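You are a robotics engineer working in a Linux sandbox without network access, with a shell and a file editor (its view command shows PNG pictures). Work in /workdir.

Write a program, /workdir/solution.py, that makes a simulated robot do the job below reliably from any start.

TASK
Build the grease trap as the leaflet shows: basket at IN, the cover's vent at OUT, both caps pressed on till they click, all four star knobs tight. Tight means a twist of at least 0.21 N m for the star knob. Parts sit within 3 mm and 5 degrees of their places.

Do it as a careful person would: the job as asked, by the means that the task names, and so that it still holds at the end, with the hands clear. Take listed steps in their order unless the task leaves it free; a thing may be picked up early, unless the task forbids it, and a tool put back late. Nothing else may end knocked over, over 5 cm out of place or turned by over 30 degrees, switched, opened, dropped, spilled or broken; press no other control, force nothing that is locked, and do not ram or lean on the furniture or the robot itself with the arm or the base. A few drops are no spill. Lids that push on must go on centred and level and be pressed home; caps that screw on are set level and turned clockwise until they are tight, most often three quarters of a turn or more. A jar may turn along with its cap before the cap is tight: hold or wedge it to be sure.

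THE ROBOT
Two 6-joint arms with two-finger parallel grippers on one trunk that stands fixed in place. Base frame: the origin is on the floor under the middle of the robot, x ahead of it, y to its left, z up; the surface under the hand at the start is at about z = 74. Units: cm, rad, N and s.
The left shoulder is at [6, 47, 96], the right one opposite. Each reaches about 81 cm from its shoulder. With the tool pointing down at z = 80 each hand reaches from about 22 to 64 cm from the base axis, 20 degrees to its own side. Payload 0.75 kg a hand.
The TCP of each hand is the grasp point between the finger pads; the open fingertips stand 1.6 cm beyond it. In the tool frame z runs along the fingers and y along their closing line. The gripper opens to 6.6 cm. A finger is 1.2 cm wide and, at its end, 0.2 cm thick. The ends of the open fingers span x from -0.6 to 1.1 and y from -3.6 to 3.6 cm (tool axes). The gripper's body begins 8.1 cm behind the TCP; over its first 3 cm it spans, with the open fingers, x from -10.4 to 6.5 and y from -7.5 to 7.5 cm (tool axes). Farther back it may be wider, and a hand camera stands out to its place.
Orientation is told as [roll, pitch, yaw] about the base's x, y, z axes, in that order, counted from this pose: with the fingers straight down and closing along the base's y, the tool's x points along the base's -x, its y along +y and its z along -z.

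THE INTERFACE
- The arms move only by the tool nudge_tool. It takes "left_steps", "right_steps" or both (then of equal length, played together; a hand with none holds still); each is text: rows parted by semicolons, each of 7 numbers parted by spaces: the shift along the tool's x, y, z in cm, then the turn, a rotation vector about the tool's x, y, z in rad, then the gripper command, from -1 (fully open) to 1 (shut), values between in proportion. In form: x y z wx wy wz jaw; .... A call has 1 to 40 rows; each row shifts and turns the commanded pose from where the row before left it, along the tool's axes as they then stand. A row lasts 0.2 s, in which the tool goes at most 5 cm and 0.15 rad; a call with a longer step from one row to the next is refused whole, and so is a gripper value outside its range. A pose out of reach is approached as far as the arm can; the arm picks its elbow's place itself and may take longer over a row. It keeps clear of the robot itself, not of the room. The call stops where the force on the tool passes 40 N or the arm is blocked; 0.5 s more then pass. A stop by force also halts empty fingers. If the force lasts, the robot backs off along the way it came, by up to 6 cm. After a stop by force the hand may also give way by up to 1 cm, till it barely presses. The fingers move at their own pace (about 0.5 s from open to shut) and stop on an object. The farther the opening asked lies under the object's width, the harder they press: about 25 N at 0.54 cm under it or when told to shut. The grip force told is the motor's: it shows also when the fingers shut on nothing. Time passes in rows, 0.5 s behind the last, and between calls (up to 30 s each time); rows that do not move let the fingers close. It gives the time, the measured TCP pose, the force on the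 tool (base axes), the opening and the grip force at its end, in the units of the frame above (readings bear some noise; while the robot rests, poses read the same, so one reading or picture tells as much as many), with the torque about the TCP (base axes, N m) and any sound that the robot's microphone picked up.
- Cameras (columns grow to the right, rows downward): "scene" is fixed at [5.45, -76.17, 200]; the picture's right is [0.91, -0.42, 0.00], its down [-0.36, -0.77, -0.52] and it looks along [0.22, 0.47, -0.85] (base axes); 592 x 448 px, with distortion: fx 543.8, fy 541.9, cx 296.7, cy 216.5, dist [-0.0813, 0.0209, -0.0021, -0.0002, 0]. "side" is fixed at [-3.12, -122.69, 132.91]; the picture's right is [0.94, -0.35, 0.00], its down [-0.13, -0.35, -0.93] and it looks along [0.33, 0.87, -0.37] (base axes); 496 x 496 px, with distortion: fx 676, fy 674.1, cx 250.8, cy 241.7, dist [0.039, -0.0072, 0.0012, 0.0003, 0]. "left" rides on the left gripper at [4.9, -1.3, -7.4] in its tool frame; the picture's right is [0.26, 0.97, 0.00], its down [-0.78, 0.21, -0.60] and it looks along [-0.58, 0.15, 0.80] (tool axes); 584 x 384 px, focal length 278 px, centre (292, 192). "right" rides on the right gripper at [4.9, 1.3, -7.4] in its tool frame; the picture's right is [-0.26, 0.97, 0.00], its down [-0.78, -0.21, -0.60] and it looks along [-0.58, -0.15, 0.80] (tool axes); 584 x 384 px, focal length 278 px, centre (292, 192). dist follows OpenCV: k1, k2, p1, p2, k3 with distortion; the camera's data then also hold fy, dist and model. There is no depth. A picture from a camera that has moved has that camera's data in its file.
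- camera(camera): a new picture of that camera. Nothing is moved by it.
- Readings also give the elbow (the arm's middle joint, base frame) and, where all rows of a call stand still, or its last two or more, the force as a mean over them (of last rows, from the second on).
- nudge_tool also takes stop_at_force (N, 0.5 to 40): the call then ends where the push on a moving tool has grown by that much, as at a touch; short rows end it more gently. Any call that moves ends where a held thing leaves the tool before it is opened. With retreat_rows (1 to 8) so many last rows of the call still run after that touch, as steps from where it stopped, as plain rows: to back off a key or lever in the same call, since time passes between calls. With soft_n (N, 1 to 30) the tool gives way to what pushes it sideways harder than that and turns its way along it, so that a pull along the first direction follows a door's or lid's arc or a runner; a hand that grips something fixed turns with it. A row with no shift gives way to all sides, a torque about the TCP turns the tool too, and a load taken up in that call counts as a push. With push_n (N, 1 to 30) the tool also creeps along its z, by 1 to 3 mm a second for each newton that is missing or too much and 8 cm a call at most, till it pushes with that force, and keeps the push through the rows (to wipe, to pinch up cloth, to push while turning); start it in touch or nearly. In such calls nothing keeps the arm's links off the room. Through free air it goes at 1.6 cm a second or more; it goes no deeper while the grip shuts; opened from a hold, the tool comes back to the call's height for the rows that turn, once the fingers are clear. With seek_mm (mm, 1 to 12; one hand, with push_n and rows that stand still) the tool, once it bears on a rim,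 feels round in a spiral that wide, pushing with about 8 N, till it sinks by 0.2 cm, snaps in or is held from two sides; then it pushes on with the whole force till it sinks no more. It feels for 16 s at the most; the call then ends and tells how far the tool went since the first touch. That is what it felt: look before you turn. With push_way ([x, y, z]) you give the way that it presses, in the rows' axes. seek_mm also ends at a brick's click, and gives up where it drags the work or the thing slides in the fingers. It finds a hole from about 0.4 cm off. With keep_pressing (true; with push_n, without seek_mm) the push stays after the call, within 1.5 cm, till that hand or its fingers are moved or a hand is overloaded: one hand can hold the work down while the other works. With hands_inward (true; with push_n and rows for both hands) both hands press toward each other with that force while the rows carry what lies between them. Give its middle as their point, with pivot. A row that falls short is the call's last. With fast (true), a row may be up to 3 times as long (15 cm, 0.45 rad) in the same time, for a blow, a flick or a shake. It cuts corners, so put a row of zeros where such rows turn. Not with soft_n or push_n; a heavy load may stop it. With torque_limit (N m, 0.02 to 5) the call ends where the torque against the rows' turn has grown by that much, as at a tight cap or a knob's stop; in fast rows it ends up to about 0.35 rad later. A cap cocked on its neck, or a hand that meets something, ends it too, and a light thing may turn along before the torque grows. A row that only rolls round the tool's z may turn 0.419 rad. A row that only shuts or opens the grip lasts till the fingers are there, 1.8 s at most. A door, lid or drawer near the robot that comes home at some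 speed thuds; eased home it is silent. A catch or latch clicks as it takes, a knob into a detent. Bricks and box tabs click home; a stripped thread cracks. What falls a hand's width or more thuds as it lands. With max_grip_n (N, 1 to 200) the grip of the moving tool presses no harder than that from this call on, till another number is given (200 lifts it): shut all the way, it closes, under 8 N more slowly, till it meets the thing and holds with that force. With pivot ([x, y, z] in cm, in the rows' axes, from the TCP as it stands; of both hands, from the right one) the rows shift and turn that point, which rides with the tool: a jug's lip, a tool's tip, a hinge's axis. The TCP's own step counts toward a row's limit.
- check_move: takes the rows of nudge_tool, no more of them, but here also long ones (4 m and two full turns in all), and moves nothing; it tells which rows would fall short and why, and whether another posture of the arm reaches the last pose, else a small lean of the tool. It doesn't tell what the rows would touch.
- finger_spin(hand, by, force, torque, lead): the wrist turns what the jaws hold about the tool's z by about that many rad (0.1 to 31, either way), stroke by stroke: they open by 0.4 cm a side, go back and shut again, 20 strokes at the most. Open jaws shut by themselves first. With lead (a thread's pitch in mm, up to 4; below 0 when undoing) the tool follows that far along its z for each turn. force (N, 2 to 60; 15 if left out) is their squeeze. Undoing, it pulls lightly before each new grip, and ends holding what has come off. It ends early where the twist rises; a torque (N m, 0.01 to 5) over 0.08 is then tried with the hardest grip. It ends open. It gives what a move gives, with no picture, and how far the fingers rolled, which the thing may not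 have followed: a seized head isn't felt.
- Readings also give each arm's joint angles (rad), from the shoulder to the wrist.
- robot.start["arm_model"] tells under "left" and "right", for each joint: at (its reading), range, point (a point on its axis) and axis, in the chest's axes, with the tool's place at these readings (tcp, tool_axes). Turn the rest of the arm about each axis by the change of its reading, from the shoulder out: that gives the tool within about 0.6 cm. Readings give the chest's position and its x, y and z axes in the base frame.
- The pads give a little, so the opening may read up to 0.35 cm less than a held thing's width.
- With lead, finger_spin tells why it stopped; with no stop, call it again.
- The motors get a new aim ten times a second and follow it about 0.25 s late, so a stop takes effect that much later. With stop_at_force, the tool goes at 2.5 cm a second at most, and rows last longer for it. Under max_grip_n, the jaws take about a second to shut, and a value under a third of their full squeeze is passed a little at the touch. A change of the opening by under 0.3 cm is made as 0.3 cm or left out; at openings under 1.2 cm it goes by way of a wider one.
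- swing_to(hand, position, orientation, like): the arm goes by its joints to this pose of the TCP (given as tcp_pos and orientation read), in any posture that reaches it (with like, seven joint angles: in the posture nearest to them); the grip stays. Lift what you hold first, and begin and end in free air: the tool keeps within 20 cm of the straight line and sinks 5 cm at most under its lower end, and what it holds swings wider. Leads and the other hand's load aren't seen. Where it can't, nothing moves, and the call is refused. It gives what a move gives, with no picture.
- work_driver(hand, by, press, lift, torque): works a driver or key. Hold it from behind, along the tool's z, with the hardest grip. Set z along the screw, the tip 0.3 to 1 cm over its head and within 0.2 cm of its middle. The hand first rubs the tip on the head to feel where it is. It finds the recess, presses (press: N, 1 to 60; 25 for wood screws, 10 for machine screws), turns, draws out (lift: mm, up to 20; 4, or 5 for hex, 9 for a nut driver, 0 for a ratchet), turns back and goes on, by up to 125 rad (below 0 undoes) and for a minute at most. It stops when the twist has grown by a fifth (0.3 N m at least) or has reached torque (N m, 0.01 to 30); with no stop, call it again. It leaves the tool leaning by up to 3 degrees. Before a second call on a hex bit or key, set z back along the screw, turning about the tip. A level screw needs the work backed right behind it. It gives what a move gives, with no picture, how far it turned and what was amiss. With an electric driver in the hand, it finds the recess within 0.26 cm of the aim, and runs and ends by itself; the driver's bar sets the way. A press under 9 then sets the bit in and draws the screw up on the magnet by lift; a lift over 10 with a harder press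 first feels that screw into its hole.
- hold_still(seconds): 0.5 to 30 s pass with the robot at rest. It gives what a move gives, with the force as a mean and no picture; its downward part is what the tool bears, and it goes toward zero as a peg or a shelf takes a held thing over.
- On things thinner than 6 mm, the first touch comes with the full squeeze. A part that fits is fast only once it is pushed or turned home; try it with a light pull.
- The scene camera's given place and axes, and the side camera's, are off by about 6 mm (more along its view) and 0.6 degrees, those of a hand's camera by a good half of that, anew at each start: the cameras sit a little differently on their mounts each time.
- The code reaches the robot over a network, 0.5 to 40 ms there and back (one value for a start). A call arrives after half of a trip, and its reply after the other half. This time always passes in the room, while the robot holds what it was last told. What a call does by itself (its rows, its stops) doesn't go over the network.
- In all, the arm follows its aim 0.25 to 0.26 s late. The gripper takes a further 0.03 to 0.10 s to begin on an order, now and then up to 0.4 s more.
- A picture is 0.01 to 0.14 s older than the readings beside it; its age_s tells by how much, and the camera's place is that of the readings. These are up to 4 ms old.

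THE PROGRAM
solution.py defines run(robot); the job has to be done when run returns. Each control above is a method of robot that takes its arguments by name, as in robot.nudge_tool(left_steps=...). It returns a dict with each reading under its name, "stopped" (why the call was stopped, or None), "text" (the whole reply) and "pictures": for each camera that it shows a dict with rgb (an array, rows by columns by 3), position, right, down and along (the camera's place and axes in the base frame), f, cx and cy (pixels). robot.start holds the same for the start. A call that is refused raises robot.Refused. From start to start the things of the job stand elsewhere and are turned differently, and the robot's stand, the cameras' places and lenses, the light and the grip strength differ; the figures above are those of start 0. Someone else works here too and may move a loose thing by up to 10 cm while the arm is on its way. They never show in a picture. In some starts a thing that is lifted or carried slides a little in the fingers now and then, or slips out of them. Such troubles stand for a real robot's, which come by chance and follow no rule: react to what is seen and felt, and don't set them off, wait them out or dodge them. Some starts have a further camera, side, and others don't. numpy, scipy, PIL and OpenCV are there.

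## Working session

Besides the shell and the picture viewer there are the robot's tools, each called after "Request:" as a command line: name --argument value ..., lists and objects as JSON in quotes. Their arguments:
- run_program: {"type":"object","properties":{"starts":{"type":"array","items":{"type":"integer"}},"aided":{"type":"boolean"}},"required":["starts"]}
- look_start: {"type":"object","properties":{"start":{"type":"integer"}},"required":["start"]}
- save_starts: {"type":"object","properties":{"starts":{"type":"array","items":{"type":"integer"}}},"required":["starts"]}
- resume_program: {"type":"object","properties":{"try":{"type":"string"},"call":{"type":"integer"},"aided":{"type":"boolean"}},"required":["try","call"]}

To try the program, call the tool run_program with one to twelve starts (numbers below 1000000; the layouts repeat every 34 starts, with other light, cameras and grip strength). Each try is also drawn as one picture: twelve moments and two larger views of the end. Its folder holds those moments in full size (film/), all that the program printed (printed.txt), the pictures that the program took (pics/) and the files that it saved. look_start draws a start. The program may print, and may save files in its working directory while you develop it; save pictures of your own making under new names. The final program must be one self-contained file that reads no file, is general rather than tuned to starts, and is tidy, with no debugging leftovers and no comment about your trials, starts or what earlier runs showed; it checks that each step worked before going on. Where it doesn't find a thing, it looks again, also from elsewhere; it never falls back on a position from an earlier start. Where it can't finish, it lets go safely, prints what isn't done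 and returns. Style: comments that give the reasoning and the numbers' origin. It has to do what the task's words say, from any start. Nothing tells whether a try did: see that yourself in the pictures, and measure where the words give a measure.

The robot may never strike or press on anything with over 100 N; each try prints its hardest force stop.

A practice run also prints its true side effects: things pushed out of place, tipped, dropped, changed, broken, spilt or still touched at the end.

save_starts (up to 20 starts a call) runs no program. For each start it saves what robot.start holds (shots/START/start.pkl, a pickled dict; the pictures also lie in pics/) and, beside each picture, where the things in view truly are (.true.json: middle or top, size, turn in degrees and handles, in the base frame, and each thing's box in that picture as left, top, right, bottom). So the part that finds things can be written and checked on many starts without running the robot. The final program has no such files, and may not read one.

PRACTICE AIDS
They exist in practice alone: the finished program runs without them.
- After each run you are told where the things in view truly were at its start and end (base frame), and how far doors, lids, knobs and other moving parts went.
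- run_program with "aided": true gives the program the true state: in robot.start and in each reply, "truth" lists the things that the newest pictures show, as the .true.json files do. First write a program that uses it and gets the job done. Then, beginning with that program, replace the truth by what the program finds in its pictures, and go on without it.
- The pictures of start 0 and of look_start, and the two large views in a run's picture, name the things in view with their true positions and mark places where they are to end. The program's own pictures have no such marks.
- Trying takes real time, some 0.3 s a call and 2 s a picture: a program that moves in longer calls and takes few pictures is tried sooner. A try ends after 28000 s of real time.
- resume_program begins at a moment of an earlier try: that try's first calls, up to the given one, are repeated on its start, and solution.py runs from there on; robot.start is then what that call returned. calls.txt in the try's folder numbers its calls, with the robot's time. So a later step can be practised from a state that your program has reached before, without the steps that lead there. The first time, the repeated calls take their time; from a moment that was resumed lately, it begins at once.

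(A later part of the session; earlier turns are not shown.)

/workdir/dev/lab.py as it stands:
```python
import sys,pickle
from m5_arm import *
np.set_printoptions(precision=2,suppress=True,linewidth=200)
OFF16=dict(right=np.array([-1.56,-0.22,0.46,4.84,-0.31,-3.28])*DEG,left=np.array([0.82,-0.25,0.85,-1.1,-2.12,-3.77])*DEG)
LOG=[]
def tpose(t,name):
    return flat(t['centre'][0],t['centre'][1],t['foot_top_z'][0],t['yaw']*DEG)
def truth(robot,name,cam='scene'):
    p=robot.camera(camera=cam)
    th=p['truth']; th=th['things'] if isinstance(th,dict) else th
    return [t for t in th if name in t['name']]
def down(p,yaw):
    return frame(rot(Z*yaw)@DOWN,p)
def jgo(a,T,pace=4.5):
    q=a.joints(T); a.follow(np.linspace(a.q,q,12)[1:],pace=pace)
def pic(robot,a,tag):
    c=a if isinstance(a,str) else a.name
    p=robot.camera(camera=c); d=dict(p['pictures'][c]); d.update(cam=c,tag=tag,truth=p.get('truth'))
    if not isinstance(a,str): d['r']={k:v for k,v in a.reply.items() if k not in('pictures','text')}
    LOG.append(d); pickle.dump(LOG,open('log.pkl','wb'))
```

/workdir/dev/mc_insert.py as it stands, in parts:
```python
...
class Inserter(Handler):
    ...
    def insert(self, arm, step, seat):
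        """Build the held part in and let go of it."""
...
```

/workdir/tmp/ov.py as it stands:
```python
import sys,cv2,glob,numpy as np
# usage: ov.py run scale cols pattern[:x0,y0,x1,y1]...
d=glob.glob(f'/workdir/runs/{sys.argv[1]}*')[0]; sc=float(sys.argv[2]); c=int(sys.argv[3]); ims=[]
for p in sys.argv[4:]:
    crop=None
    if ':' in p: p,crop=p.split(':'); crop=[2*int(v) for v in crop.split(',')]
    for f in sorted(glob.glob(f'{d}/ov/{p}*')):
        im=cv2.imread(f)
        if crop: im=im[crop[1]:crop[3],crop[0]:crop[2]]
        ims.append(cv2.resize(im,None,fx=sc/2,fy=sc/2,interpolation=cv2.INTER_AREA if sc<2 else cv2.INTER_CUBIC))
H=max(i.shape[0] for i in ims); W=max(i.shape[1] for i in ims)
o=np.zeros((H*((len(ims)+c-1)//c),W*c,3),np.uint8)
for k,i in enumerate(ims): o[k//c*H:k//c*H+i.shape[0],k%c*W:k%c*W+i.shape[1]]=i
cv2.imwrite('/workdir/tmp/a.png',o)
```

Request:
run_program --starts '[29,16]' --aided true

```text
start 29: the program ran to its end; ended at 855 s after 451 calls; force stops 0; side effects: gt rod cap is still touched; picture: runs/024_start29/film.png
truly, at the start (base frame, cm): grease trap tank middle [43.8, -2.3, 81.2], turned 100.0 degrees; strainer basket middle [57.4, -48.1, 80.6], turned -120.0 degrees; weir plate middle [57.5, -23.4, 80.9], turned -90.0 degrees; scum plate middle [57.5, -30.6, 80.9], turned -90.0 degrees; weir plate middle [57.5, -27.0, 80.9], turned -90.0 degrees; scum plate middle [57.5, -34.2, 80.9], turned -90.0 degrees; inlet pipe middle [41.0, -25.9, 79.2], turned -90.0 degrees; outlet tee middle [33.3, -55.6, 76.3], turned -15.0 degrees; grease trap cover middle [55.5, 30.0, 76.8], turned -90.0 degrees; rodding cap middle [34.7, 21.5, 75.9], turned -4.0 degrees; star knob middle [45.3, 48.9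, 74.8], turned -92.0 degrees; star knob middle [36.8, 49.1, 74.8], turned 45.0 degrees; star knob middle [42.5, 34.4, 75.6], turned 180.0 degrees; star knob middle [33.3, 32.8, 75.2], turned -116.0 degrees; vent cap middle [39.5, 19.0, 75.6], turned -180.0 degrees; lid board middle [50.0, 30.0, 74.4], turned -90.0 degrees
truly, at the end (base frame, cm): grease trap tank middle [39.4, -5.5, 81.2], turned 99.0 degrees; strainer basket middle [40.8, -13.9, 80.3], turned -81.0 degrees; weir plate middle [40.1, -9.4, 80.5], turned -81.0 degrees; scum plate middle [38.8, -0.8, 80.5], turned -81.0 degrees; weir plate middle [39.2, -3.6, 80.5], turned -81.0 degrees; scum plate middle [39.7, -6.5, 80.5], turned -81.0 degrees; inlet pipe middle [41.4, -18.1, 83.6], turned -81.0 degrees; outlet tee middle [37.6, 6.1, 81.2], turned 99.0 degrees; grease trap cover middle [55.5, 30.0, 76.8], turned -90.0 degrees; rodding cap middle [37.9, 4.1, 85.5], turned -23.0 degrees; star knob middle [45.3, 48.9, 74.8], turned -92.0 degrees; star knob middle [36.8, 49.1, 74.8], turned 45.0 degrees; star knob middle [42.5, 34.4, 75.6], turned -180.0 degrees; star knob middle [33.3, 32.8, 75.2], turned -117.0 degrees; vent cap middle [39.5, 19.0, 75.6], turned -180.0 degrees; lid board middle [50.0, 30.0, 74.4], turned -90.0 degrees

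start 16: the program ran to its end; ended at 929 s after 438 calls; force stops 0; side effects: none; picture: runs/024_start16/film.png
truly, at the start (base frame, cm): grease trap tank middle [44.8, 5.1, 81.2], turned -86.0 degrees; strainer basket middle [59.9, -35.8, 80.7], turned -142.0 degrees; weir plate middle [52.5, -13.4, 80.9], turned -90.0 degrees; scum plate middle [52.5, -20.6, 80.9], turned -90.0 degrees; weir plate middle [52.5, -17.0, 80.9], turned -90.0 degrees; scum plate middle [52.5, -24.2, 80.9], turned -90.0 degrees; inlet pipe middle [36.0, -15.9, 79.2], turned -90.0 degrees; outlet tee middle [28.8, -35.4, 76.8], turned 92.0 degrees; grease trap cover middle [50.5, 40.0, 76.8], turned -90.0 degrees; rodding cap middle [32.5, 35.5, 75.9], turned -180.0 degrees; star knob middle [36.3, 59.4, 74.8], turned -79.0 degrees; star knob middle [29.7, 58.6, 74.8], turned 66.0 degrees; star knob middle [36.6, 47.5, 75.6], turned 176.0 degrees; star knob middle [29.3, 44.1, 75.6], turned -38.0 degrees; vent cap middle [31.5, 28.4, 75.6], turned 179.0 degrees; lid board middle [45.0, 40.0, 74.4], turned -90.0 degrees
truly, at the end (base frame, cm): grease trap tank middle [32.8, 7.1, 81.2], turned -88.0 degrees; strainer basket middle [32.6, 15.7, 80.3], turned -89.0 degrees; weir plate middle [33.0, 5.4, 80.5], turned -88.0 degrees; scum plate middle [33.0, 2.4, 80.5], turned -88.0 degrees; weir plate middle [32.8, 11.2, 80.5], turned -88.0 degrees; scum plate middle [32.9, 8.2, 80.5], turned -88.0 degrees; inlet pipe middle [32.5, 19.9, 83.6], turned -88.0 degrees; outlet tee middle [28.8, -35.4, 76.8], turned 92.0 degrees; grease trap cover middle [50.5, 40.0, 76.8], turned -90.0 degrees; rodding cap middle [32.5, 35.5, 75.9], turned -180.0 degrees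; star knob middle [36.3, 59.4, 74.8], turned -79.0 degrees; star knob middle [29.7, 58.6, 74.8], turned 66.0 degrees; star knob middle [36.6, 47.5, 75.6], turned 176.0 degrees; star knob middle [29.3, 44.1, 75.6], turned -38.0 degrees; vent cap middle [31.5, 28.4, 75.6], turned 179.0 degrees; trap parts board middle [45.0, -23.9, 79.1], turned -90.0 degrees
```

```bash
cd /workdir; cut -c1-250 runs/024_start29/out.txt | grep -v CHECKP | head -150
```

```text
[42 131s c8]  found full rack (50.05 -33.89 74.09 y-90.4 t0.1) truth[57.5, -34.2, 80.9] y-90 t0 err[ 0.05  0.01 -0.  ]
[42 131s c10]  found basket (57.36 -47.30 74.78 y59.4 t7.8) truth[57.4, -48.1, 80.6] y-120 t8 err[-0.03  0.    0.02]
[42 131s c13]  found outlet tee (34.52 -55.03 76.79 y-15.3 t89.2) truth[33.3, -55.6, 76.3] y-15 t90 err[-0.03  0.08  0.16]
[50 151s c15]  found cover (55.75 29.97 74.71 y-90.3 t0.5) truth[55.5, 30.0, 76.8] y-90 t0 err[ 0.27 -0.03 -0.06]
[50 151s c16]  found board (50.26 29.94 73.83 y89.7 t0.4) truth?
[50 151s c16]  found rodding cap (34.87 21.51 74.39 y15.0 t1.0) truth[34.7, 21.5, 75.9] y-4 t0 err[ 0.19  0.   -0.36]
[50 151s c16]  found vent cap (39.69 19.04 74.65 y-0.0 t1.3) truth[39.5, 19.0, 75.6] y-180 t0 err[ 0.19  0.02 -0.15]
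[50 151s c22]  found star knob (45.56 48.98 73.94 y28.4 t1.4) truth[45.3, 48.9, 74.8] y-92 t0 err[ 0.28  0.07 -0.06]
[50 151s c27]  found star knob (42.76 34.28 74.71 y60.6 t7.0) truth[42.5, 34.4, 75.6] y180 t0 err[ 0.26 -0.03 -0.09]
[50 151s c30]  found star knob (36.80 49.26 73.92 y-75.2 t13.6) truth[36.8, 49.1, 74.8] y45 t0 err[ 0.18  0.13 -0.11]
[50 151s c32]  found star knob (34.12 32.89 74.61 y106.7 t45.2) truth[33.3, 32.8, 75.2] y-116 t46 err[ 0.25  0.09 -0.02]
[50 151s c32] offsets [ 0.85 -0.    0.29 -1.93 -1.42 -0.21] [-0.61 -0.09  0.15  1.58 -0.03 -2.54]
[50 151s c44] === WORK 0 basket
[50 151s c46]  station (43.9,-2.3,100) -> (39.0,-5.0,100)
[55 193s c46]  recognise tank True (43.92 -2.28 74.13 y99.6 t0.2) truth[43.8, -2.3, 81.2] y100 t0 err[0.13 0.04 0.03]
[56 194s c46]  take right tank 19
[64 204s c47]   took: opening 0.29 lean 0 (43.92 -2.29 74.12 y99.6 t0.3) truth[43.8, -2.3, 81.2] y100 t0 err[0.08 0.01 0.02]
[66 207s c47]   release (-2.14 5.05 0.05 y0.1 t0.1) [ 6.1  3.5 -4. ] 0.29
[72 219s c47]  recognise tank True (39.50 -5.32 74.16 y98.7 t0.1) truth[39.4, -5.3, 81.2] y99 t0 err[ 0.1  -0.01  0.06]
[76 229s c47]  recognise basket True (57.35 -47.31 74.77 y59.2 t8.2) truth[57.4, -48.1, 80.6] y-120 t8 err[-0.05 -0.05  0.01]
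[76 229s c48]  take right basket 13
[84 242s c48]   took: opening 1.12 lean 9 (57.38 -47.17 74.69 y59.2 t8.0) truth[57.4, -48.1, 80.6] y-120 t8 err[-0.04  0.11 -0.07]
[85 244s c48]  insert right lean 1
[86 244s c48]   held 0.65 n165 (57.21 -47.41 75.91 y59.1 t7.6) in tank (-44.28 -11.17 1.70 y-39.6 t7.7) hold [-0.27 -0.13 11.5 ] sd (0.05 0.03 0.03 | 0.3 0.5 0.1) truth[57.3, -48.2, 81.8] y-120 t7 err[ 0.    0.01 -0.04] | tank (39.50 -5.32 74.16 y98.
[91 256s c49]   held 0.57 n384 (41.18 -13.94 88.02 y98.8 t2.0) in tank (-8.81 -0.31 13.80 y0.1 t2.0) hold [-0.38 -0.12 11.6 ] sd (0.02 0.01 0.01 | 0.1 0.2 0.1) truth[40.9, -13.9, 93.9] y-81 t2 err[0.11 0.09 0.02] | tank (39.52 -5.32 74.20 y98.7 t0.2)
[94 257s c49]   held 0.57 n394 (40.69 -13.58 87.61 y98.7 t0.3) in tank (-8.40 0.12 13.36 y-0.1 t0.2) hold [-0.38 -0.12 11.61] sd (0.02 0.01 0.01 | 0.1 0.2 0.1) truth[40.6, -13.6, 93.5] y-81 t1 err[0.12 0.03 0.01] | tank (39.51 -5.31 74.22 y98.7 t0.2)
[99 264s c49]   enter True height 11.39 mouth 12.5 [0.7 0.9 2. ]
[101 264s c50]   held 0.63 n454 (40.68 -13.50 85.89 y98.7 t0.4) in tank (-8.33 0.11 11.68 y0.0 t0.5) hold [-0.37 -0.11 11.66] sd (0.02 0.01 0.01 | 0.1 0.2 0.1) truth[40.6, -13.6, 91.8] y-81 t1 err[ 0.11  0.08 -0.01] | tank (39.52 -5.29 74.19 y98.7 t0
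[103 272s c50]   release (-8.68 -0.15 0.16 y0.0 t0.3) [-1.2 -1.1  5.6] 1.12
[107 276s c50]   confirm True (-8.50 0.00 0.30 y-0.0 t0.0) truth[40.9, -13.8, 80.3] y-81 t0 err[-0.09  0.11  0.12] | tank (39.53 -5.29 74.21 y98.6 t0.1) truth[39.4, -5.3, 81.2] y99 t0 err[0.14 0.02 0.11]
[107 276s c50] === WORK 1 weir plate
[107 276s c51]  station (39.5,-5.3,99) -> None
[112 290s c51]  recognise weir plate True (57.56 -23.39 74.79 y-90.2 t0.1) truth[57.5, -23.4, 80.9] y-90 t0 err[ 0.06  0.02 -0.01]
[112 290s c51]  take right weir plate 13
[117 301s c51]   took: opening 0.29 lean 7 (57.57 -23.42 74.78 y-90.3 t0.1) truth[57.5, -23.4, 80.9] y-90 t0 err[ 0.08 -0.02 -0.02]
[118 303s c51]  insert right lean 7
[119 303s c51]   held 0.80 n76 (57.38 -23.44 77.93 y-90.2 t0.6) in tank (-20.63 -14.92 3.72 y171.2 t0.6) hold [ 1.39  0.06 11.39] sd (0.40 0.02 0.14 | 0.1 1.6 0.3) truth[57.3, -23.5, 84.0] y-90 t1 err[0.14 0.03 0.03] | tank (39.53 -5.29 74.21 y98.6 t
[124 313s c52]   held 0.52 n185 (40.14 -9.32 88.97 y-81.1 t1.8) in tank (-4.06 0.01 14.80 y-179.8 t1.8) hold [ 1.41 -0.02 11.36] sd (0.03 0.02 0.02 | 0.1 0.3 0.1) truth[39.9, -9.3, 95.1] y-81 t1 err[ 0.08  0.07 -0.03] | tank (39.53 -5.29 74.18 y98.8 
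[127 315s c52]   held 0.49 n200 (40.56 -9.51 88.08 y-81.5 t4.8) in tank (-4.34 -0.38 13.92 y179.7 t4.8) hold [ 1.42 -0.03 11.39] sd (0.03 0.02 0.02 | 0.1 0.3 0.1) truth[40.0, -9.7, 94.2] y-81 t4 err[ 0.06  0.12 -0.04] | tank (39.51 -5.27 74.16 y98.8 
[132 324s c52]   enter True height 10.75 mouth 12.5 [-0.9  0.8  1.4]
[134 324s c52]   held 0.58 n262 (40.08 -9.21 85.20 y-81.2 t0.3) in tank (-3.95 0.00 11.02 y-179.9 t0.3) hold [ 1.44 -0.04 11.4 ] sd (0.03 0.02 0.02 | 0.1 0.2 0.1) truth[40.0, -9.3, 91.4] y-81 t0 err[ 0.1   0.06 -0.1 ] | tank (39.49 -5.31 74.18 y98.8 
[136 331s c52]   release (-4.09 -0.11 0.13 y179.7 t0.2) [-0.6 -1.2  4.9] 0.29
[140 334s c52]   confirm False (-3.45 -0.01 -0.16 y179.6 t4.7) truth[40.1, -9.3, 80.5] y-81 t0 err[ 0.04  0.08 -0.4 ] | tank (39.49 -5.32 74.18 y98.7 t0.1) truth[39.4, -5.3, 81.2] y99 t0 err[ 0.1  -0.03  0.08]
weir plate: the weir plate sits 0.5 cm off its place
[140 334s c53]  RECOVER False
[145 348s c53]  recognise tank True (39.48 -5.31 74.17 y98.7 t0.1) truth[39.4, -5.3, 81.2] y99 t0 err[ 0.1  -0.    0.07]
[145 348s c53] === WORK 1 weir plate
[145 348s c53]  station (39.5,-5.3,99) -> None
[149 356s c53]  recognise weir plate True (40.52 -9.72 75.30 y-81.6 t0.6) truth[40.1, -9.3, 80.5] y-81 t0 err[ 0.41 -0.36  0.9 ]
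[149 356s c54]  take right weir plate 11
[154 366s c54]   took: opening 0.29 lean 1 (40.19 -9.56 75.25 y-81.8 t1.6) truth[40.1, -9.3, 80.5] y-81 t0 err[ 0.06 -0.09  0.85]
[155 369s c54]  insert right lean 0
[156 369s c54]   held 0.72 n73 (40.38 -9.52 88.17 y-81.1 t1.7) in tank (-4.31 -0.21 13.99 y-179.8 t1.7) hold [-0.22  0.09 11.9 ] sd (0.46 0.08 0.17 | 0.3 1.9 0.4) truth[40.1, -9.5, 93.8] y-81 t1 err[0.14 0.09 0.46] | tank (39.48 -5.31 74.17 y98.7 t0.
[161 376s c54]   held 0.50 n189 (39.94 -9.52 88.58 y-81.5 t0.5) in tank (-4.08 0.22 14.40 y179.8 t0.3) hold [-0.09 -0.01 12.39] sd (0.03 0.02 0.01 | 0.1 0.3 0.1) truth[39.9, -9.5, 94.7] y-82 t1 err[ 0.07  0.02 -0.02] | tank (39.52 -5.49 74.18 y98.7 t
[164 378s c54]   held 0.49 n201 (40.39 -9.42 88.11 y-81.5 t5.2) in tank (-4.07 -0.25 13.93 y179.7 t5.2) hold [-0.03 -0.05 12.43] sd (0.03 0.02 0.01 | 0.1 0.3 0.1) truth[39.8, -9.5, 94.3] y-82 t4 err[ 0.05 -0.02 -0.12] | tank (39.52 -5.46 74.17 y98.8 
[169 386s c54]   enter True height 10.77 mouth 12.5 [0.6 1.3 2.6]
[171 386s c55]   held 0.60 n258 (40.12 -9.36 85.30 y-81.0 t0.5) in tank (-3.94 -0.04 11.14 y-179.7 t0.6) hold [-0.09 -0.07 12.4 ] sd (0.03 0.02 0.01 | 0.1 0.2 0.1) truth[40.1, -9.3, 91.5] y-81 t1 err[ 0.08 -0.03 -0.1 ] | tank (39.50 -5.47 74.16 y98.7
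[173 392s c55]   release (-4.03 -0.18 0.15 y179.7 t0.2) [2.3 2.8 8.9] 0.29
[177 396s c55]   confirm False (-3.42 -0.08 -0.12 y179.6 t4.6) truth[40.2, -9.4, 80.5] y-81 t0 err[ 0.    0.07 -0.36] | tank (39.50 -5.49 74.17 y98.6 t0.1) truth[39.4, -5.5, 81.2] y99 t0 err[0.11 0.02 0.07]
weir plate: the weir plate sits 0.5 cm off its place
[177 396s c55]  RECOVER True
[182 409s c56]  recognise tank True (39.47 -5.47 74.18 y98.7 t0.1) truth[39.4, -5.5, 81.2] y99 t0 err[0.08 0.04 0.08]
[182 409s c56] === WORK 1 weir plate
[182 409s c57]  station (39.5,-5.5,99) -> None
[186 419s c57]  recognise weir plate True (40.65 -9.84 75.34 y-81.7 t0.5) truth[40.2, -9.4, 80.5] y-81 t0 err[ 0.44 -0.39  0.94]
[186 419s c57]  take right weir plate 11
[193 432s c57]   took: opening 0.29 lean 1 (40.59 -9.50 75.34 y-81.7 t1.1) truth[40.2, -9.4, 80.5] y-81 t0 err[0.37 0.01 0.94]
[194 435s c57]  insert right lean 0
[195 435s c57]   held 0.73 n68 (40.87 -9.38 88.33 y-81.2 t1.9) in tank (-4.09 -0.77 14.15 y-179.9 t2.0) hold [-0.38  0.08 11.92] sd (0.47 0.08 0.18 | 0.3 2.0 0.3) truth[40.1, -9.5, 93.9] y-81 t1 err[0.58 0.18 0.53] | tank (39.47 -5.47 74.18 y98.7 t0.
[200 441s c57]   held 0.53 n187 (39.40 -9.65 88.46 y-81.4 t1.6) in tank (-4.14 0.75 14.26 y179.9 t1.5) hold [ 0.25 -0.02 12.5 ] sd (0.03 0.02 0.01 | 0.1 0.3 0.1) truth[39.5, -9.7, 94.6] y-81 t2 err[ 0.06  0.1  -0.05] | tank (39.50 -5.47 74.19 y98.8 t
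[203 443s c58]   held 0.45 n201 (40.46 -9.39 88.16 y-81.8 t5.4) in tank (-4.04 -0.33 13.97 y179.5 t5.5) hold [ 0.29 -0.04 12.53] sd (0.03 0.02 0.01 | 0.1 0.3 0.1) truth[39.8, -9.5, 94.3] y-82 t5 err[ 0.09  0.04 -0.07] | tank (39.50 -5.47 74.18 y98.7 
[206 449s c58]   enter True height 10.58 mouth 12.5 [-2.9 -3.  -0.8]
[208 449s c58]   held 0.57 n268 (40.02 -9.51 85.11 y-80.9 t0.6) in tank (-4.08 0.09 10.91 y-179.7 t0.5) hold [ 0.27 -0.02 12.48] sd (0.03 0.02 0.02 | 0.1 0.2 0.1) truth[40.0, -9.5, 91.2] y-81 t1 err[0.07 0.04 0.01] | tank (39.49 -5.49 74.18 y98.7 t0.
[210 456s c58]   release (-3.94 -0.20 0.19 y179.9 t0.2) [ 0.5 -0.5  4.5] 0.29
[214 459s c58]   confirm True (-4.00 0.00 0.30 y180.0 t0.0) truth[40.2, -9.4, 80.5] y-81 t0 err[-0.1  -0.01  0.07] | tank (39.48 -5.46 74.17 y98.7 t0.2) truth[39.4, -5.5, 81.2] y99 t0 err[0.1  0.04 0.07]
[214 459s c58] === WORK 2 scum plate
[214 459s c59]  station (39.5,-5.5,99) -> None
[218 470s c59]  recognise scum plate True (57.56 -34.18 74.69 y-90.5 t0.1) truth[57.5, -34.2, 80.9] y-90 t0 err[ 0.07  0.01 -0.11]
[218 470s c59]  take right scum plate 13
[223 477s c59]   took: opening 0.29 lean 7 (57.60 -34.20 74.68 y-90.3 t0.1) truth[57.5, -34.2, 80.9] y-90 t0 err[ 0.12 -0.   -0.12]
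[224 479s c59]  insert right lean 7
[225 479s c59]   held 0.75 n41 (57.36 -33.92 77.77 y-90.4 t0.6) in tank (-30.83 -13.37 3.65 y170.9 t0.6) hold [ 1.38  0.25 11.48] sd (0.50 0.02 0.22 | 0.2 2.2 0.4) truth[57.2, -34.2, 82.7] y-90 t0 err[0.18 0.22 1.17] | tank (39.48 -5.46 74.17 y98.7 t
[230 485s c59]   held 0.58 n191 (40.01 -6.96 87.26 y-80.9 t0.6) in tank (-1.57 -0.28 13.11 y-179.6 t0.6) hold [ 1.67  0.13 12.8 ] sd (0.02 0.02 0.02 | 0.1 0.2 0.2) truth[39.9, -7.0, 93.5] y-81 t1 err[ 0.08  0.09 -0.15] | tank (39.48 -5.44 74.14 y98.7
[233 486s c60]   held 0.58 n179 (39.89 -6.55 88.15 y-81.5 t5.8) in tank (-1.13 -0.22 14.01 y179.9 t5.9) hold [ 1.62  0.14 12.84] sd (0.02 0.02 0.03 | 0.1 0.3 0.2) truth[39.2, -6.7, 94.4] y-81 t6 err[ 0.07  0.06 -0.18] | tank (39.48 -5.44 74.14 y98.7 
[238 494s c60]   enter True height 10.72 mouth 12.5 [-0.3  1.2  1.1]
[240 494s c60]   held 0.55 n203 (39.55 -6.41 85.35 y-81.0 t0.3) in tank (-0.98 0.08 11.18 y-179.7 t0.3) hold [ 1.62  0.15 12.67] sd (0.02 0.02 0.02 | 0.1 0.2 0.2) truth[39.5, -6.5, 91.5] y-81 t0 err[ 0.06  0.06 -0.05] | tank (39.47 -5.44 74.17 y98.7 
[242 500s c60]   release (-1.12 -0.14 0.19 y179.7 t0.1) [-1.5  0.5  6.6] 0.29
[246 504s c60]   confirm True (-1.10 -0.00 0.30 y180.0 t0.0) truth[39.7, -6.6, 80.5] y-81 t0 err[-0.03  0.03  0.04] | tank (39.48 -5.48 74.14 y98.6 t0.2) truth[39.4, -5.5, 81.2] y99 t0 err[0.1  0.02 0.04]
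[246 504s c60] === WORK 3 weir plate
[246 504s c61]  station (39.5,-5.5,99) -> None
[251 519s c61]  recognise weir plate True (57.54 -26.98 74.70 y-90.3 t0.1) truth[57.5, -27.0, 80.9] y-90 t0 err[ 0.04  0.02 -0.1 ]
[251 519s c61]  take right weir plate 37
[259 530s c61]   took: opening 0.29 lean 7 (57.63 -27.00 74.71 y-90.2 t0.0) truth[57.5, -27.0, 80.9] y-90 t0 err[ 0.12 -0.   -0.09]
[260 532s c61]  insert right lean 7
[261 532s c61]   held 0.79 n76 (57.33 -27.05 77.95 y-90.5 t0.2) in tank (-24.00 -14.40 3.86 y170.9 t0.1) hold [-0.49 -0.04 11.62] sd (0.31 0.02 0.17 | 0.1 1.6 0.3) truth[57.3, -27.0, 84.1] y-90 t0 err[ 0.05 -0.05 -0.05] | tank (39.48 -5.48 74.14 y98.
[266 541s c61]   held 0.61 n215 (39.39 -3.67 89.06 y-81.4 t0.9) in tank (1.79 -0.15 14.90 y180.0 t1.0) hold [-0.49 -0.02 11.6 ] sd (0.03 0.02 0.01 | 0.1 0.2 0.1) truth[39.2, -3.7, 95.3] y-81 t1 err[ 0.1   0.05 -0.14] | tank (39.50 -5.44 74.16 y98.6 t
[269 543s c62]   held 0.47 n232 (39.54 -3.78 88.01 y-81.4 t4.8) in tank (1.67 -0.28 13.83 y179.9 t4.8) hold [-0.46 -0.07 11.56] sd (0.03 0.02 0.01 | 0.1 0.1 0.1) truth[38.9, -3.9, 94.2] y-81 t5 err[ 0.13  0.06 -0.11] | tank (39.51 -5.43 74.17 y98.7 t
[272 549s c62]   enter True height 10.80 mouth 12.5 [1.5 1.5 2.1]
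[274 549s c62]   held 0.65 n252 (39.11 -3.60 85.41 y-81.2 t0.3) in tank (1.90 -0.00 11.21 y-180.0 t0.3) hold [-0.54 -0.07 11.47] sd (0.03 0.02 0.01 | 0.1 0.2 0.1) truth[39.0, -3.7, 91.5] y-81 t0 err[0.08 0.09 0.01] | tank (39.41 -5.46 74.19 y98.8 t0.
[276 556s c62]   release (1.85 -0.22 0.21 y-179.9 t0.5) [-0.2  1.8  6.1] 0.29
[280 559s c62]   confirm True (1.80 -0.00 0.30 y180.0 t0.0) truth[39.2, -3.6, 80.5] y-81 t0 err[-0.04 -0.14  0.06] | tank (39.44 -5.52 74.15 y98.8 t0.1) truth[39.3, -5.5, 81.2] y99 t0 err[ 0.14 -0.02  0.05]
[280 559s c62] === WORK 4 scum plate
[280 559s c63]  station (39.4,-5.5,99) -> None
[284 570s c63]  recognise scum plate True (57.53 -30.49 74.76 y-90.4 t0.6) truth[57.5, -30.6, 80.9] y-90 t0 err[ 0.05  0.05 -0.04]
[284 570s c63]  take right scum plate 39
[289 579s c63]   took: opening 0.29 lean 15 (57.56 -30.57 74.75 y-90.4 t0.3) truth[57.5, -30.6, 80.9] y-90 t0 err[ 0.08  0.01 -0.05]
[290 581s c63]  insert right lean 15
[291 581s c63]   held 0.78 n48 (57.43 -30.54 77.90 y-90.4 t0.7) in tank (-27.47 -13.97 3.74 y170.8 t0.7) hold [ 1.06  0.01 11.51] sd (0.41 0.02 0.17 | 0.2 1.6 0.4) truth[57.4, -30.6, 83.9] y-90 t0 err[0.09 0.02 0.1 ] | tank (39.44 -5.52 74.15 y98.8 t
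[296 587s c63]   held 0.53 n189 (39.15 -1.27 88.50 y-81.2 t2.2) in tank (4.20 -0.37 14.32 y179.9 t2.4) hold [ 1.03 -0.01 11.61] sd (0.02 0.02 0.02 | 0.1 0.3 0.1) truth[38.9, -1.2, 94.7] y-81 t1 err[ 0.02 -0.03 -0.1 ] | tank (39.41 -5.43 74.17 y98.9 t
[299 588s c63]   held 0.56 n195 (38.86 -0.71 88.16 y-80.9 t4.9) in tank (4.78 -0.16 13.99 y-179.8 t4.9) hold [ 1.03 -0.   11.63] sd (0.02 0.02 0.02 | 0.1 0.2 0.1) truth[38.3, -0.8, 94.4] y-81 t4 err[ 0.05  0.01 -0.16] | tank (39.42 -5.43 74.16 y98.9 
[304 596s c63]   enter True height 10.76 mouth 12.5 [-0.1  0.7  2.9]
[306 596s c64]   held 0.64 n181 (38.76 -0.74 85.21 y-81.4 t0.8) in tank (4.77 -0.07 11.02 y179.8 t0.8) hold [ 1.05 -0.   11.67] sd (0.02 0.02 0.03 | 0.1 0.3 0.1) truth[38.7, -0.8, 91.5] y-81 t1 err[ 0.14  0.06 -0.19] | tank (39.42 -5.44 74.17 y98.8 t
[308 602s c64]   release (4.71 -0.18 0.05 y-179.8 t0.3) [1.2 1.4 5.9] 0.29
[312 606s c64]   confirm True (4.70 -0.00 0.30 y180.0 t0.0) truth[38.7, -0.8, 80.5] y-81 t0 err[ 0.   -0.05 -0.  ] | tank (39.46 -5.47 74.08 y99.0 t0.3) truth[39.3, -5.5, 81.2] y99 t0 err[ 0.13  0.01 -0.02]
[312 606s c64] === WORK 5 inlet pipe
[312 606s c64]  station (39.5,-5.5,99) -> None
[317 617s c65]  recognise inlet pipe True (40.96 -25.90 76.09 y-90.2 t0.1) truth[41.0, -25.9, 79.2] y-90 t0 err[-0.04 -0.01  0.09]
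[317 617s c65]  take right inlet pipe 21
[325 629s c65]   took: opening 0.99 lean 0 (40.97 -25.88 76.02 y-90.3 t0.2) truth[41.0, -25.9, 79.2] y-90 t0 err[-0.04  0.01  0.02]
[326 631s c65]  insert right lean 1
[327 631s c65]   held 0.65 n171 (40.91 -25.87 81.48 y-90.4 t1.4) in tank (-20.36 1.72 7.47 y170.7 t1.6) hold [-0.16 -0.2   6.11] sd (0.02 0.01 0.04 | 0.2 0.3 0.1) truth[40.9, -25.8, 84.7] y-90 t1 err[ 0.    0.01 -0.02] | tank (39.46 -5.47 74.08 y99.0
[333 644s c65]   held 0.54 n395 (41.39 -18.12 89.10 y-80.7 t1.1) in tank (-12.78 0.01 14.83 y-179.5 t1.5) hold [-0.22 -0.11  5.97] sd (0.02 0.01 0.01 | 0.1 0.3 0.1) truth[41.4, -18.2, 92.2] y-80 t1 err[-0.05  0.04  0.1 ] | tank (39.34 -5.49 74.28 y98
[336 646s c65]   held 0.51 n397 (41.38 -18.21 87.51 y-81.0 t0.9) in tank (-12.88 0.01 13.24 y-179.8 t0.4) hold [-0.17 -0.09  5.96] sd (0.02 0.01 0.02 | 0.1 0.3 0.1) truth[41.5, -18.3, 90.6] y-81 t2 err[-0.07  0.09  0.11] | tank (39.32 -5.47 74.29 y98
[337 648s c65]   enter True height 5.03 mouth 6.4 [0.8 0.3 2.9]
[339 652s c65]   release (-12.82 -0.05 6.25 y179.9 t0.3) [0.6 0.3 8.5] 0.99
[343 656s c66]   confirm True (-12.85 0.00 6.40 y180.0 t0.0) truth[41.4, -18.1, 83.6] y-81 t0 err[-0.03 -0.07  0.23] | tank (39.32 -5.45 74.28 y98.8 t0.5) truth[39.3, -5.5, 81.2] y99 t0 err[0.08 0.03 0.18]
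[343 656s c66] === WORK 6 outlet tee
[343 656s c66]  station (39.3,-5.5,99) -> None
[347 664s c66]  recognise outlet tee True (34.49 -55.17 76.68 y-15.4 t89.6) truth[33.3, -55.6, 76.3] y-15 t90 err[-0.05 -0.05  0.04]
[347 664s c67]  take right outlet tee 397
[356 683s c67]   took: opening 1.02 lean 47 (34.65 -54.97 76.71 y-15.4 t89.5) truth[33.3, -55.6, 76.3] y-15 t90 err[0.1  0.14 0.06]
[357 684s c67]  insert right lean 45
[358 684s c67]   held 0.69 n247 (34.81 -55.07 78.17 y-13.8 t89.0) in tank (-48.33 12.10 3.96 y-112.6 t89.0) hold [ 2.63 -0.2   5.86] sd (0.01 0.01 0.03 | 0.3 0.2 0.1) truth[33.5, -55.7, 77.7] y-14 t89 err[0.08 0.11 0.14] | tank (39.32 -5.45 74.28 y98
[364 702s c68]   held 0.64 n550 (37.17 6.92 91.19 y99.3 t1.9) in tank (12.60 0.37 17.04 y0.4 t1.8) hold [ 2.59 -0.12  5.84] sd (0.01 0.01 0.01 | 0.1 0.2 0.1) truth[37.2, 5.7, 92.1] y100 t2 err[ 0.16  0.13 -0.08] | tank (39.42 -5.46 74.13 y98.9 t0.2) 
[367 705s c68]   held 0.65 n555 (37.92 7.15 87.76 y99.0 t0.6) in tank (12.72 -0.42 13.63 y0.1 t0.9) hold [ 2.56 -0.11  5.86] sd (0.01 0.01 0.01 | 0.1 0.2 0.1) truth[37.9, 6.0, 88.6] y99 t0 err[ 0.19  0.03 -0.05] | tank (39.42 -5.49 74.13 y98.9 t0.3) 
[372 711s c68]   enter True height 5.52 mouth 6.4 [0.7 0.9 2.4]
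[374 716s c68]   release (12.89 -0.09 6.19 y-0.1 t0.2) [-1.1  0.1  4.5] 0.99
[378 719s c68]   confirm True (12.85 -0.00 6.40 y-0.0 t0.0) truth[37.5, 6.1, 81.2] y99 t0 err[ 0.24 -0.01  0.04] | tank (39.55 -5.51 74.07 y98.8 t0.2) truth[39.4, -5.5, 81.2] y99 t0 err[ 0.13  0.   -0.03]
[378 719s c68] === WORK 7 rodding cap
[378 719s c71]  station (39.6,-5.5,99) -> None
[383 734s c71]  recognise rodding cap True (34.88 21.52 74.60 y15.0 t0.1) truth[34.7, 21.5, 75.9] y-4 t0 err[ 0.18  0.02 -0.15]
[383 734s c73]  take left rodding cap 77
[388 742s c73]   took: opening 3.52 lean 0 (34.91 21.54 74.63 y15.0 t0.2) truth[34.7, 21.5, 75.9] y-4 t0 err[ 0.21  0.04 -0.12]
[389 744s c73]  insert left lean 0
[390 744s c73]   held 0.70 n36 (35.25 21.47 76.32 y15.1 t3.2) in tank (27.32 0.12 2.31 y-83.6 t3.0) hold [-0.04  0.03  2.33] sd (0.03 0.02 0.03 | 0.6 0.6 0.8) truth[35.0, 21.5, 77.6] y-4 t3 err[ 0.19  0.   -0.13] | tank (39.55 -5.51 74.07 y98.8 t0.2)
rodding cap: the tank is no longer where it was
[392 750s c73]  RECOVER False
[398 761s c75]  recognise tank False (39.55 -5.51 74.07 y98.8 t0.2) truth[39.4, -5.5, 81.2] y99 t0 err[ 0.13  0.   -0.03]
rodding cap: the tank is nowhere to be seen
[410 783s c76]  RECOVER True
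```

```bash
cd /workdir && ls runs/024_start29/ov | tail -22 | tr '\n' ' '; tail -12 runs/024_start29/out.txt | cut -c1-200; rm -f tmp/a.png; python tmp/ov.py 024_start29 1.3 2 0140 0398 0378
```

```text
0358_096_held.jpg 0364_097_held.jpg 0364_098_held.jpg 0367_099_held.jpg 0367_100_held.jpg 0378_101_conf.jpg 0378_102_conf.jpg 0383_103_rec.jpg 0383_104_rec.jpg 0390_105_held.jpg 0398_106_rec.jpg 0398_107_rec.jpg 0414_108_held.jpg 0422_109_rec.jpg 0422_110_rec.jpg 0427_111_rec.jpg 0427_112_rec.jpg 0437_113_held.jpg 0442_114_held.jpg 0442_115_held.jpg 0445_116_held.jpg 0445_117_held.jpg     self.note(self.robot.nudge_tool(**{self.name + "_steps": ";".join(lines[k:k + 40])}, **options))
              ~~~~~~~~~~~~~~~~~~~~~^^^^^^^^^^^^^^^^^^^^^^^^^^^^^^^^^^^^^^^^^^^^^^^^^^^^^^^^^^^^^^^^
  File "/workdir/dev/dbg.py", line 13, in f
    s.n+=1; r=v(**kw); s.clock=r.get('clock',s.clock); s.last=r
              ~^^^^^^
           ~~~~~~~~~~~~^^
Refused: 32 is not a number from 1 to 30
```

View /workdir/tmp/a.png

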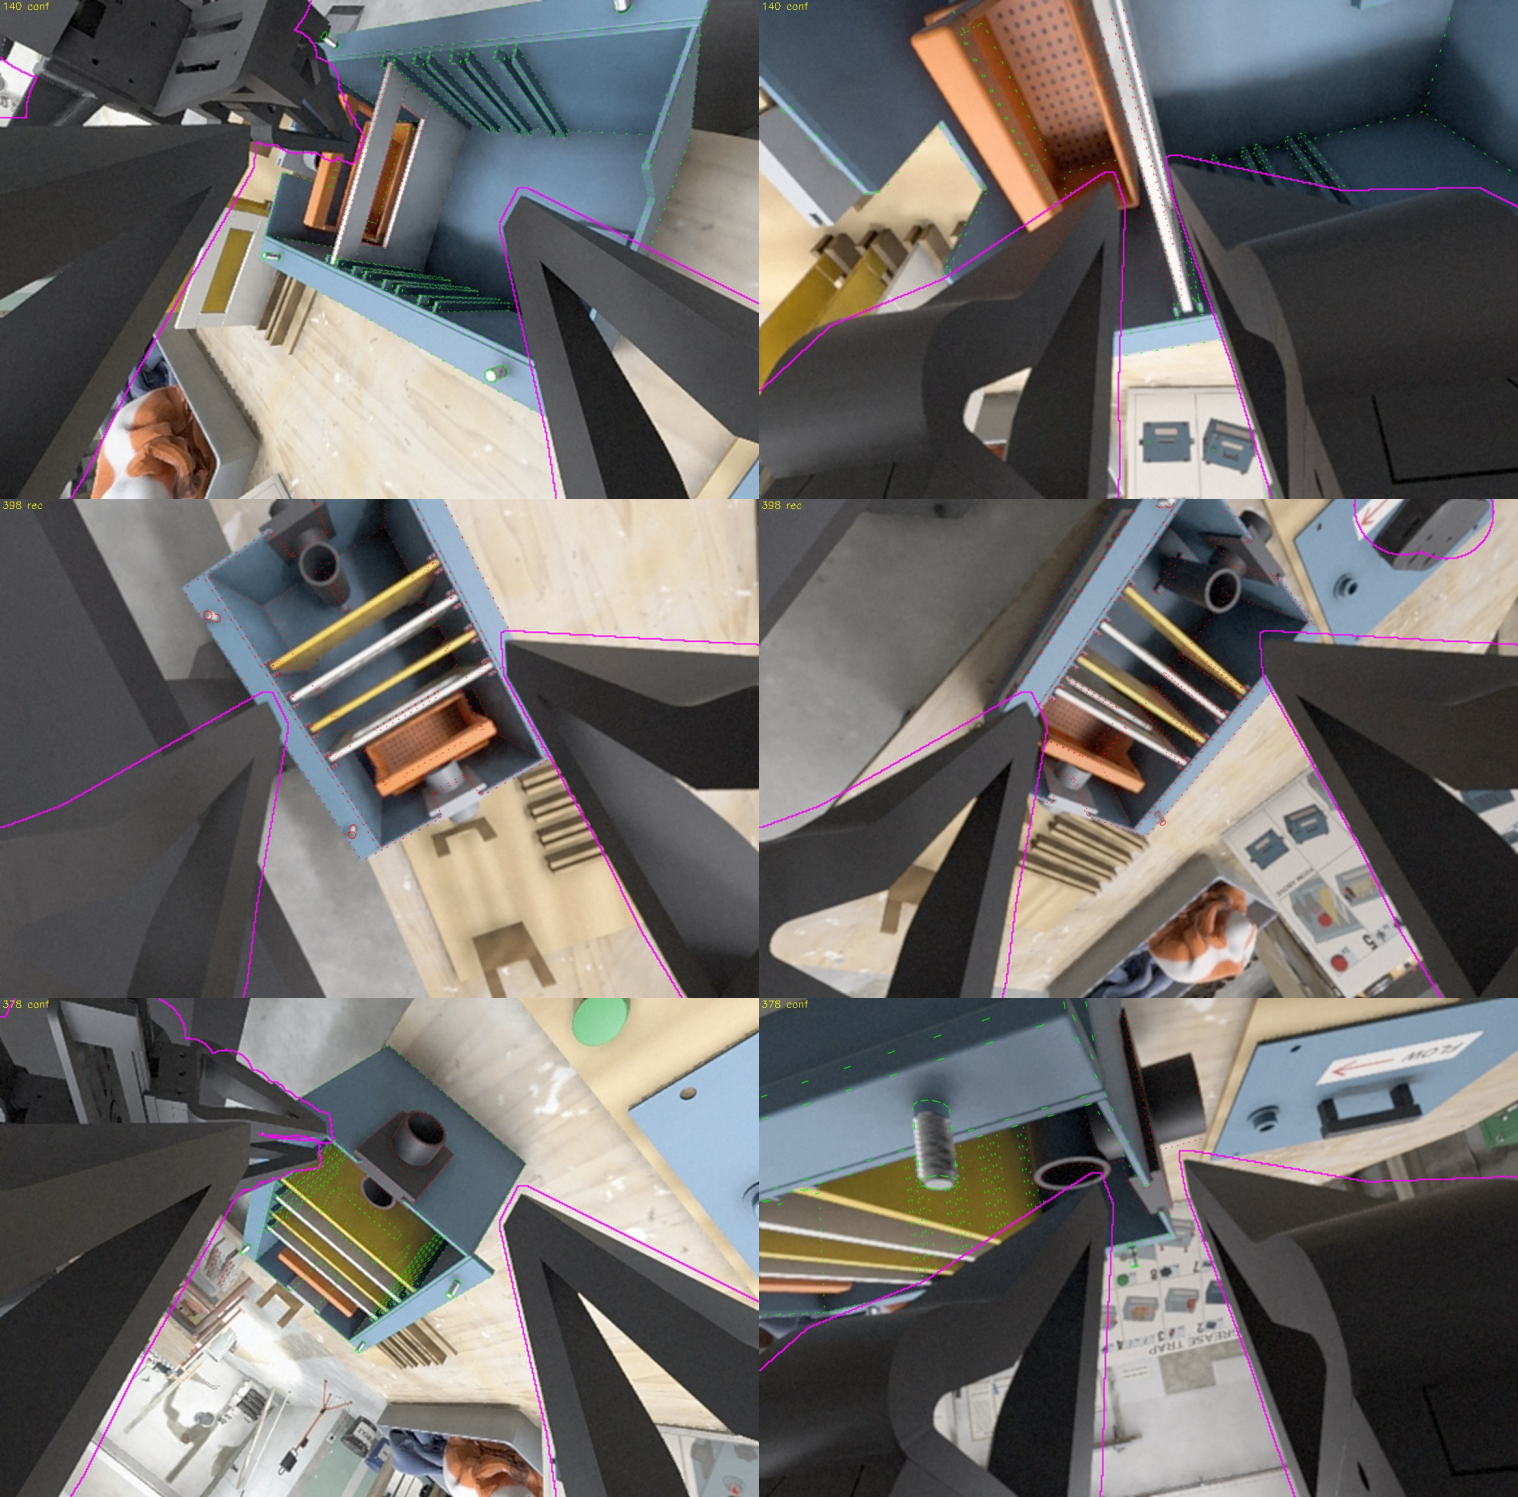

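```bash
cd /workdir && cat dev/replay.py; ls runs/024_start29/pics | head -8; cat runs/024_start29/pics/$(ls runs/024_start29/pics | grep json | sed -n 9p) | head -c 600; echo; head -5 runs/024_start29/calls.txt | cut -c1-150; ls runs/024_start29/*.pkl | xargs -n1 basename | tr '\n' ' '; grep -v CHECKP runs/024_start16/out.txt | grep -E "WORK|station|RECOVER|^[a-z]|enter|confirm|NOT|NO " | cut -c1-170 | tail -60
```

```text
from show import *
from m7_find import *
from lab import tpose
import time
class Fake:
    def __init__(s,start): s.start=pickle.load(open(f'/workdir/shots/{start}/start.pkl','rb')); s.next=None
    def camera(s,camera): return {'pictures':{camera:s.next}}
def view_of(rb,arms,d):
    if d['cam']=='scene': return View(d)
    a=[a for a in arms if a.name==d['cam']][0]; rb.next=d; a.opening=d['r'][a.name+'_opening']; return a.picture()
def alltruth(L):
    o={}
    for d in L:
        th=d['truth']; th=th['things'] if isinstance(th,dict) else th
        for t in th: o[(t['name'],tuple(t['centre']))]=t
    return list(o.values())
000_left.json
000_left.png
000_right.json
000_right.png
000_scene.json
000_scene.png
000_side.json
000_side.png
{"position": [24.98, 16.75, 108.95], "right": [-0.752, 0.1449, -0.6431], "down": [0.3341, 0.9248, -0.1823], "along": [0.5682, -0.3519, -0.7438], "f": 278.3, "cx": 292.0, "cy": 192.0, "age_s": 0.053}
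1 4.4 s nudge_tool
2 8.3 s nudge_tool
3 8.3 s camera
4 11.0 s nudge_tool
5 16.4 s nudge_tool
ck_107.pkl ck_118.pkl ck_145.pkl ck_155.pkl ck_182.pkl ck_194.pkl ck_214.pkl ck_224.pkl ck_246.pkl ck_260.pkl ck_280.pkl ck_290.pkl ck_312.pkl ck_326.pkl ck_343.pkl ck_357.pkl ck_378.pkl ck_389.pkl ck_422.pkl ck_436.pkl ck_50.pkl ck_85.pkl [50 152s c47] === WORK 0 basket
[50 152s c48]  station (45.2,5.3,-86) -> (36.0,1.0,-10)
[97 266s c53]   enter True height 11.27 mouth 12.5 [ 3.1  8.2 -0.9]
[105 277s c54]   confirm True (-8.50 0.00 0.30 y180.0 t0.0) truth[26.7, 2.6, 80.3] y-9 t0 err[0.57 0.07 0.09] | tank (35.63 1.45 74.12 y-8.3 t0.5) truth[35.1, 1.3, 81.2] 
[105 277s c54] === WORK 1 weir plate
[105 277s c54]  station (35.6,1.5,-8) -> None
[130 319s c55]   enter True height 10.81 mouth 12.5 [ 0.4 -1.5  1.5]
[138 329s c56]   confirm True (-4.00 0.00 0.30 y-0.0 t0.0) truth[31.1, 2.0, 80.5] y-8 t0 err[ 0.56 -0.04  0.1 ] | tank (35.56 1.37 74.16 y-8.2 t0.6) truth[35.1, 1.2, 81.2
[138 329s c56] === WORK 2 scum plate
[138 329s c56]  station (35.6,1.4,-8) -> None
[165 376s c57]   enter True height 10.73 mouth 12.5 [-0.7 -0.6  2.5]
[173 386s c58]   confirm True (-1.10 0.00 0.30 y-0.0 t0.0) truth[34.1, 1.6, 80.5] y-9 t0 err[ 0.45 -0.04  0.08] | tank (35.58 1.37 74.17 y-8.4 t0.5) truth[35.1, 1.3, 81.2
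[173 386s c58] === WORK 3 weir plate
[173 386s c58]  station (35.6,1.4,-8) -> None
[202 445s c59]   enter True height 10.34 mouth 12.5 [-4.4 -5.5 -1.7]
[210 455s c60]   confirm True (1.80 0.00 0.30 y-0.0 t0.0) truth[36.9, 1.2, 80.5] y-8 t0 err[ 0.51 -0.06  0.03] | tank (35.59 1.40 74.14 y-8.4 t0.3) truth[35.1, 1.3, 81.2]
[210 455s c60] === WORK 4 scum plate
[210 455s c60]  station (35.6,1.4,-8) -> None
[235 504s c62]   enter True height 10.50 mouth 12.5 [-3.4 -5.3 -1.3]
[243 514s c62]   confirm True (4.70 -0.00 0.30 y-0.0 t0.0) truth[39.8, 0.5, 80.5] y-8 t0 err[ 0.48  0.16 -0.02] | tank (35.62 1.38 74.10 y-8.5 t0.2) truth[35.1, 1.2, 81.2
[243 514s c62] === WORK 5 inlet pipe
[243 514s c63]  station (35.6,1.4,-8) -> None
[268 561s c64]   enter True height 5.28 mouth 6.4 [-0.3  1.5  2.1]
[274 568s c65]   confirm True (-12.85 0.00 6.40 y-0.0 t0.0) truth[22.4, 3.1, 83.6] y-8 t0 err[0.54 0.09 0.27] | tank (35.54 1.34 74.13 y-8.3 t0.6) truth[35.1, 1.2, 81.2] 
[274 568s c65] === WORK 6 outlet tee
[274 568s c65]  station (35.5,1.3,-8) -> (33.0,7.0,-90)
outlet tee: the fingers missed the outlet tee
[312 648s c67]  RECOVER False
[318 667s c68] === WORK 6 outlet tee
[318 667s c68]  station (33.3,7.3,-88) -> None
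outlet tee: the fingers missed the outlet tee
[333 693s c69]  RECOVER True
[339 713s c69] === WORK 6 outlet tee
[339 713s c70]  station (33.2,7.2,-88) -> None
outlet tee: the fingers missed the outlet tee
[354 743s c71]  RECOVER False
[360 762s c71] === WORK 6 outlet tee
[360 762s c72]  station (33.3,7.3,-88) -> None
outlet tee: the fingers missed the outlet tee
[375 788s c72]  RECOVER True
[381 808s c73] === WORK 6 outlet tee
[381 808s c74]  station (33.3,7.3,-88) -> None
outlet tee: the fingers missed the outlet tee
[396 838s c74]  RECOVER False
[402 857s c75] === WORK 6 outlet tee
[402 857s c76]  station (33.2,7.2,-88) -> None
outlet tee: the fingers missed the outlet tee
[417 884s c76]  RECOVER True
[423 903s c77] === WORK 6 outlet tee
[423 903s c78]  station (33.3,7.2,-88) -> None
outlet tee: the fingers missed the outlet tee
m1_geom.Setback: 7 tries were in vain
```

```bash
cd /workdir && grep -v CHECKP runs/024_start16/out.txt | grep -A14 "274 568s c65\]  station" | cut -c1-200; sed -n 305,313p runs/024_start16/calls.txt | cut -c1-200; ls runs/024_start16/pics | grep png | awk -F_ '$1>=100 && $1<=125' | tr '\n' ' '; python - <<'EOF'
import sys; sys.path.insert(0,'dev')
from offline import *
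import re
g=int(re.findall(r'take right outlet tee (\d+)',open('runs/024_start16/out.txt').read())[0]); G=GRASPS['outlet tee']; print(g,G.poses[g],G.widths[g],G.openings[g])
EOF
```

```text
[274 568s c65]  station (35.5,1.3,-8) -> (33.0,7.0,-90)
[279 582s c66]  recognise tank True (35.60 1.34 74.19 y-8.5 t0.3) truth[35.1, 1.2, 81.2] y-8 t0 err[0.54 0.15 0.09]
[280 584s c66]  take left tank 9
[286 592s c66]   took: opening 0.27 lean 0 (35.63 1.23 74.21 y-8.4 t0.3) truth[35.1, 1.2, 81.2] y-8 t0 err[0.56 0.05 0.11]
[289 601s c66]   release (-3.64 5.29 0.02 y-81.9 t0.5) [-2.5  6.1 -4.3] 0.3
[295 609s c67]  recognise tank True (33.25 7.25 74.23 y-88.2 t0.5) truth[32.8, 7.1, 81.2] y-88 t0 err[0.51 0.16 0.13]
[301 629s c67]  recognise outlet tee True (29.23 -34.65 75.32 y92.5 t57.4) truth[28.8, -35.4, 76.8] y92 t58 err[-0.06  0.38 -0.25]
[301 629s c67]  take right outlet tee 412
outlet tee: the fingers missed the outlet tee
[312 648s c67]  RECOVER False
[318 667s c68]  recognise tank True (33.26 7.26 74.24 y-88.2 t0.3) truth[32.8, 7.1, 81.2] y-88 t0 err[0.49 0.16 0.14]
[318 667s c68] === WORK 6 outlet tee
[318 667s c68]  station (33.3,7.3,-88) -> None
[322 675s c69]  recognise outlet tee True (29.26 -34.64 75.29 y92.4 t57.4) truth[28.8, -35.4, 76.8] y92 t58 err[-0.04  0.39 -0.27]
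[322 675s c69]  take right outlet tee 412
305 640.4 s nudge_tool
306 641.1 s nudge_tool
307 641.9 s nudge_tool
308 642.6 s nudge_tool
309 643.3 s nudge_tool
310 644.5 s nudge_tool
311 645.6 s nudge_tool
312 647.6 s nudge_tool
313 656.1 s nudge_tool
101_right.png 106_right.png 109_left.png 111_left.png 112_right.png 114_left.png 115_right.png 122_left.png 123_right.png 412 [[ 0.   -1.    0.    0.  ]
 [-0.97 -0.    0.26  1.42]
 [-0.26 -0.   -0.97  6.18]
 [ 0.    0.    0.    1.  ]] 1.1 2.6
```

```bash
cd /workdir && sed -n 296,304p runs/024_start16/calls.txt | tr '\n' ';'; ls runs/024_start16/pics | grep png | tail -60 | head -20 | tr '\n' ' '; rm -f tmp/a.png; python tmp/ov.py 024_start16 2 2 0301:150,60,430,260; ls runs/024_start16/film
```

```text
296 618.3 s nudge_tool;297 622.9 s nudge_tool;298 626.0 s nudge_tool;299 626.0 s camera;300 629.4 s nudge_tool;301 629.4 s camera;302 638.2 s nudge_tool;303 639.6 s nudge_tool;304 639.6 s camera;252_right.png 256_right.png 258_left.png 261_left.png 262_right.png 264_left.png 265_right.png 271_left.png 272_right.png 277_left.png 278_right.png 282_right.png 284_right.png 286_right.png 291_right.png 294_left.png 296_left.png 297_right.png 299_left.png 300_right.png 00_0s.png
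01_24s.png
02_54s.png
03_109s.png
04_152s.png
05_223s.png
06_283s.png
07_352s.png
08_440s.png
09_618s.png
10_770s.png
11_929s.png
```

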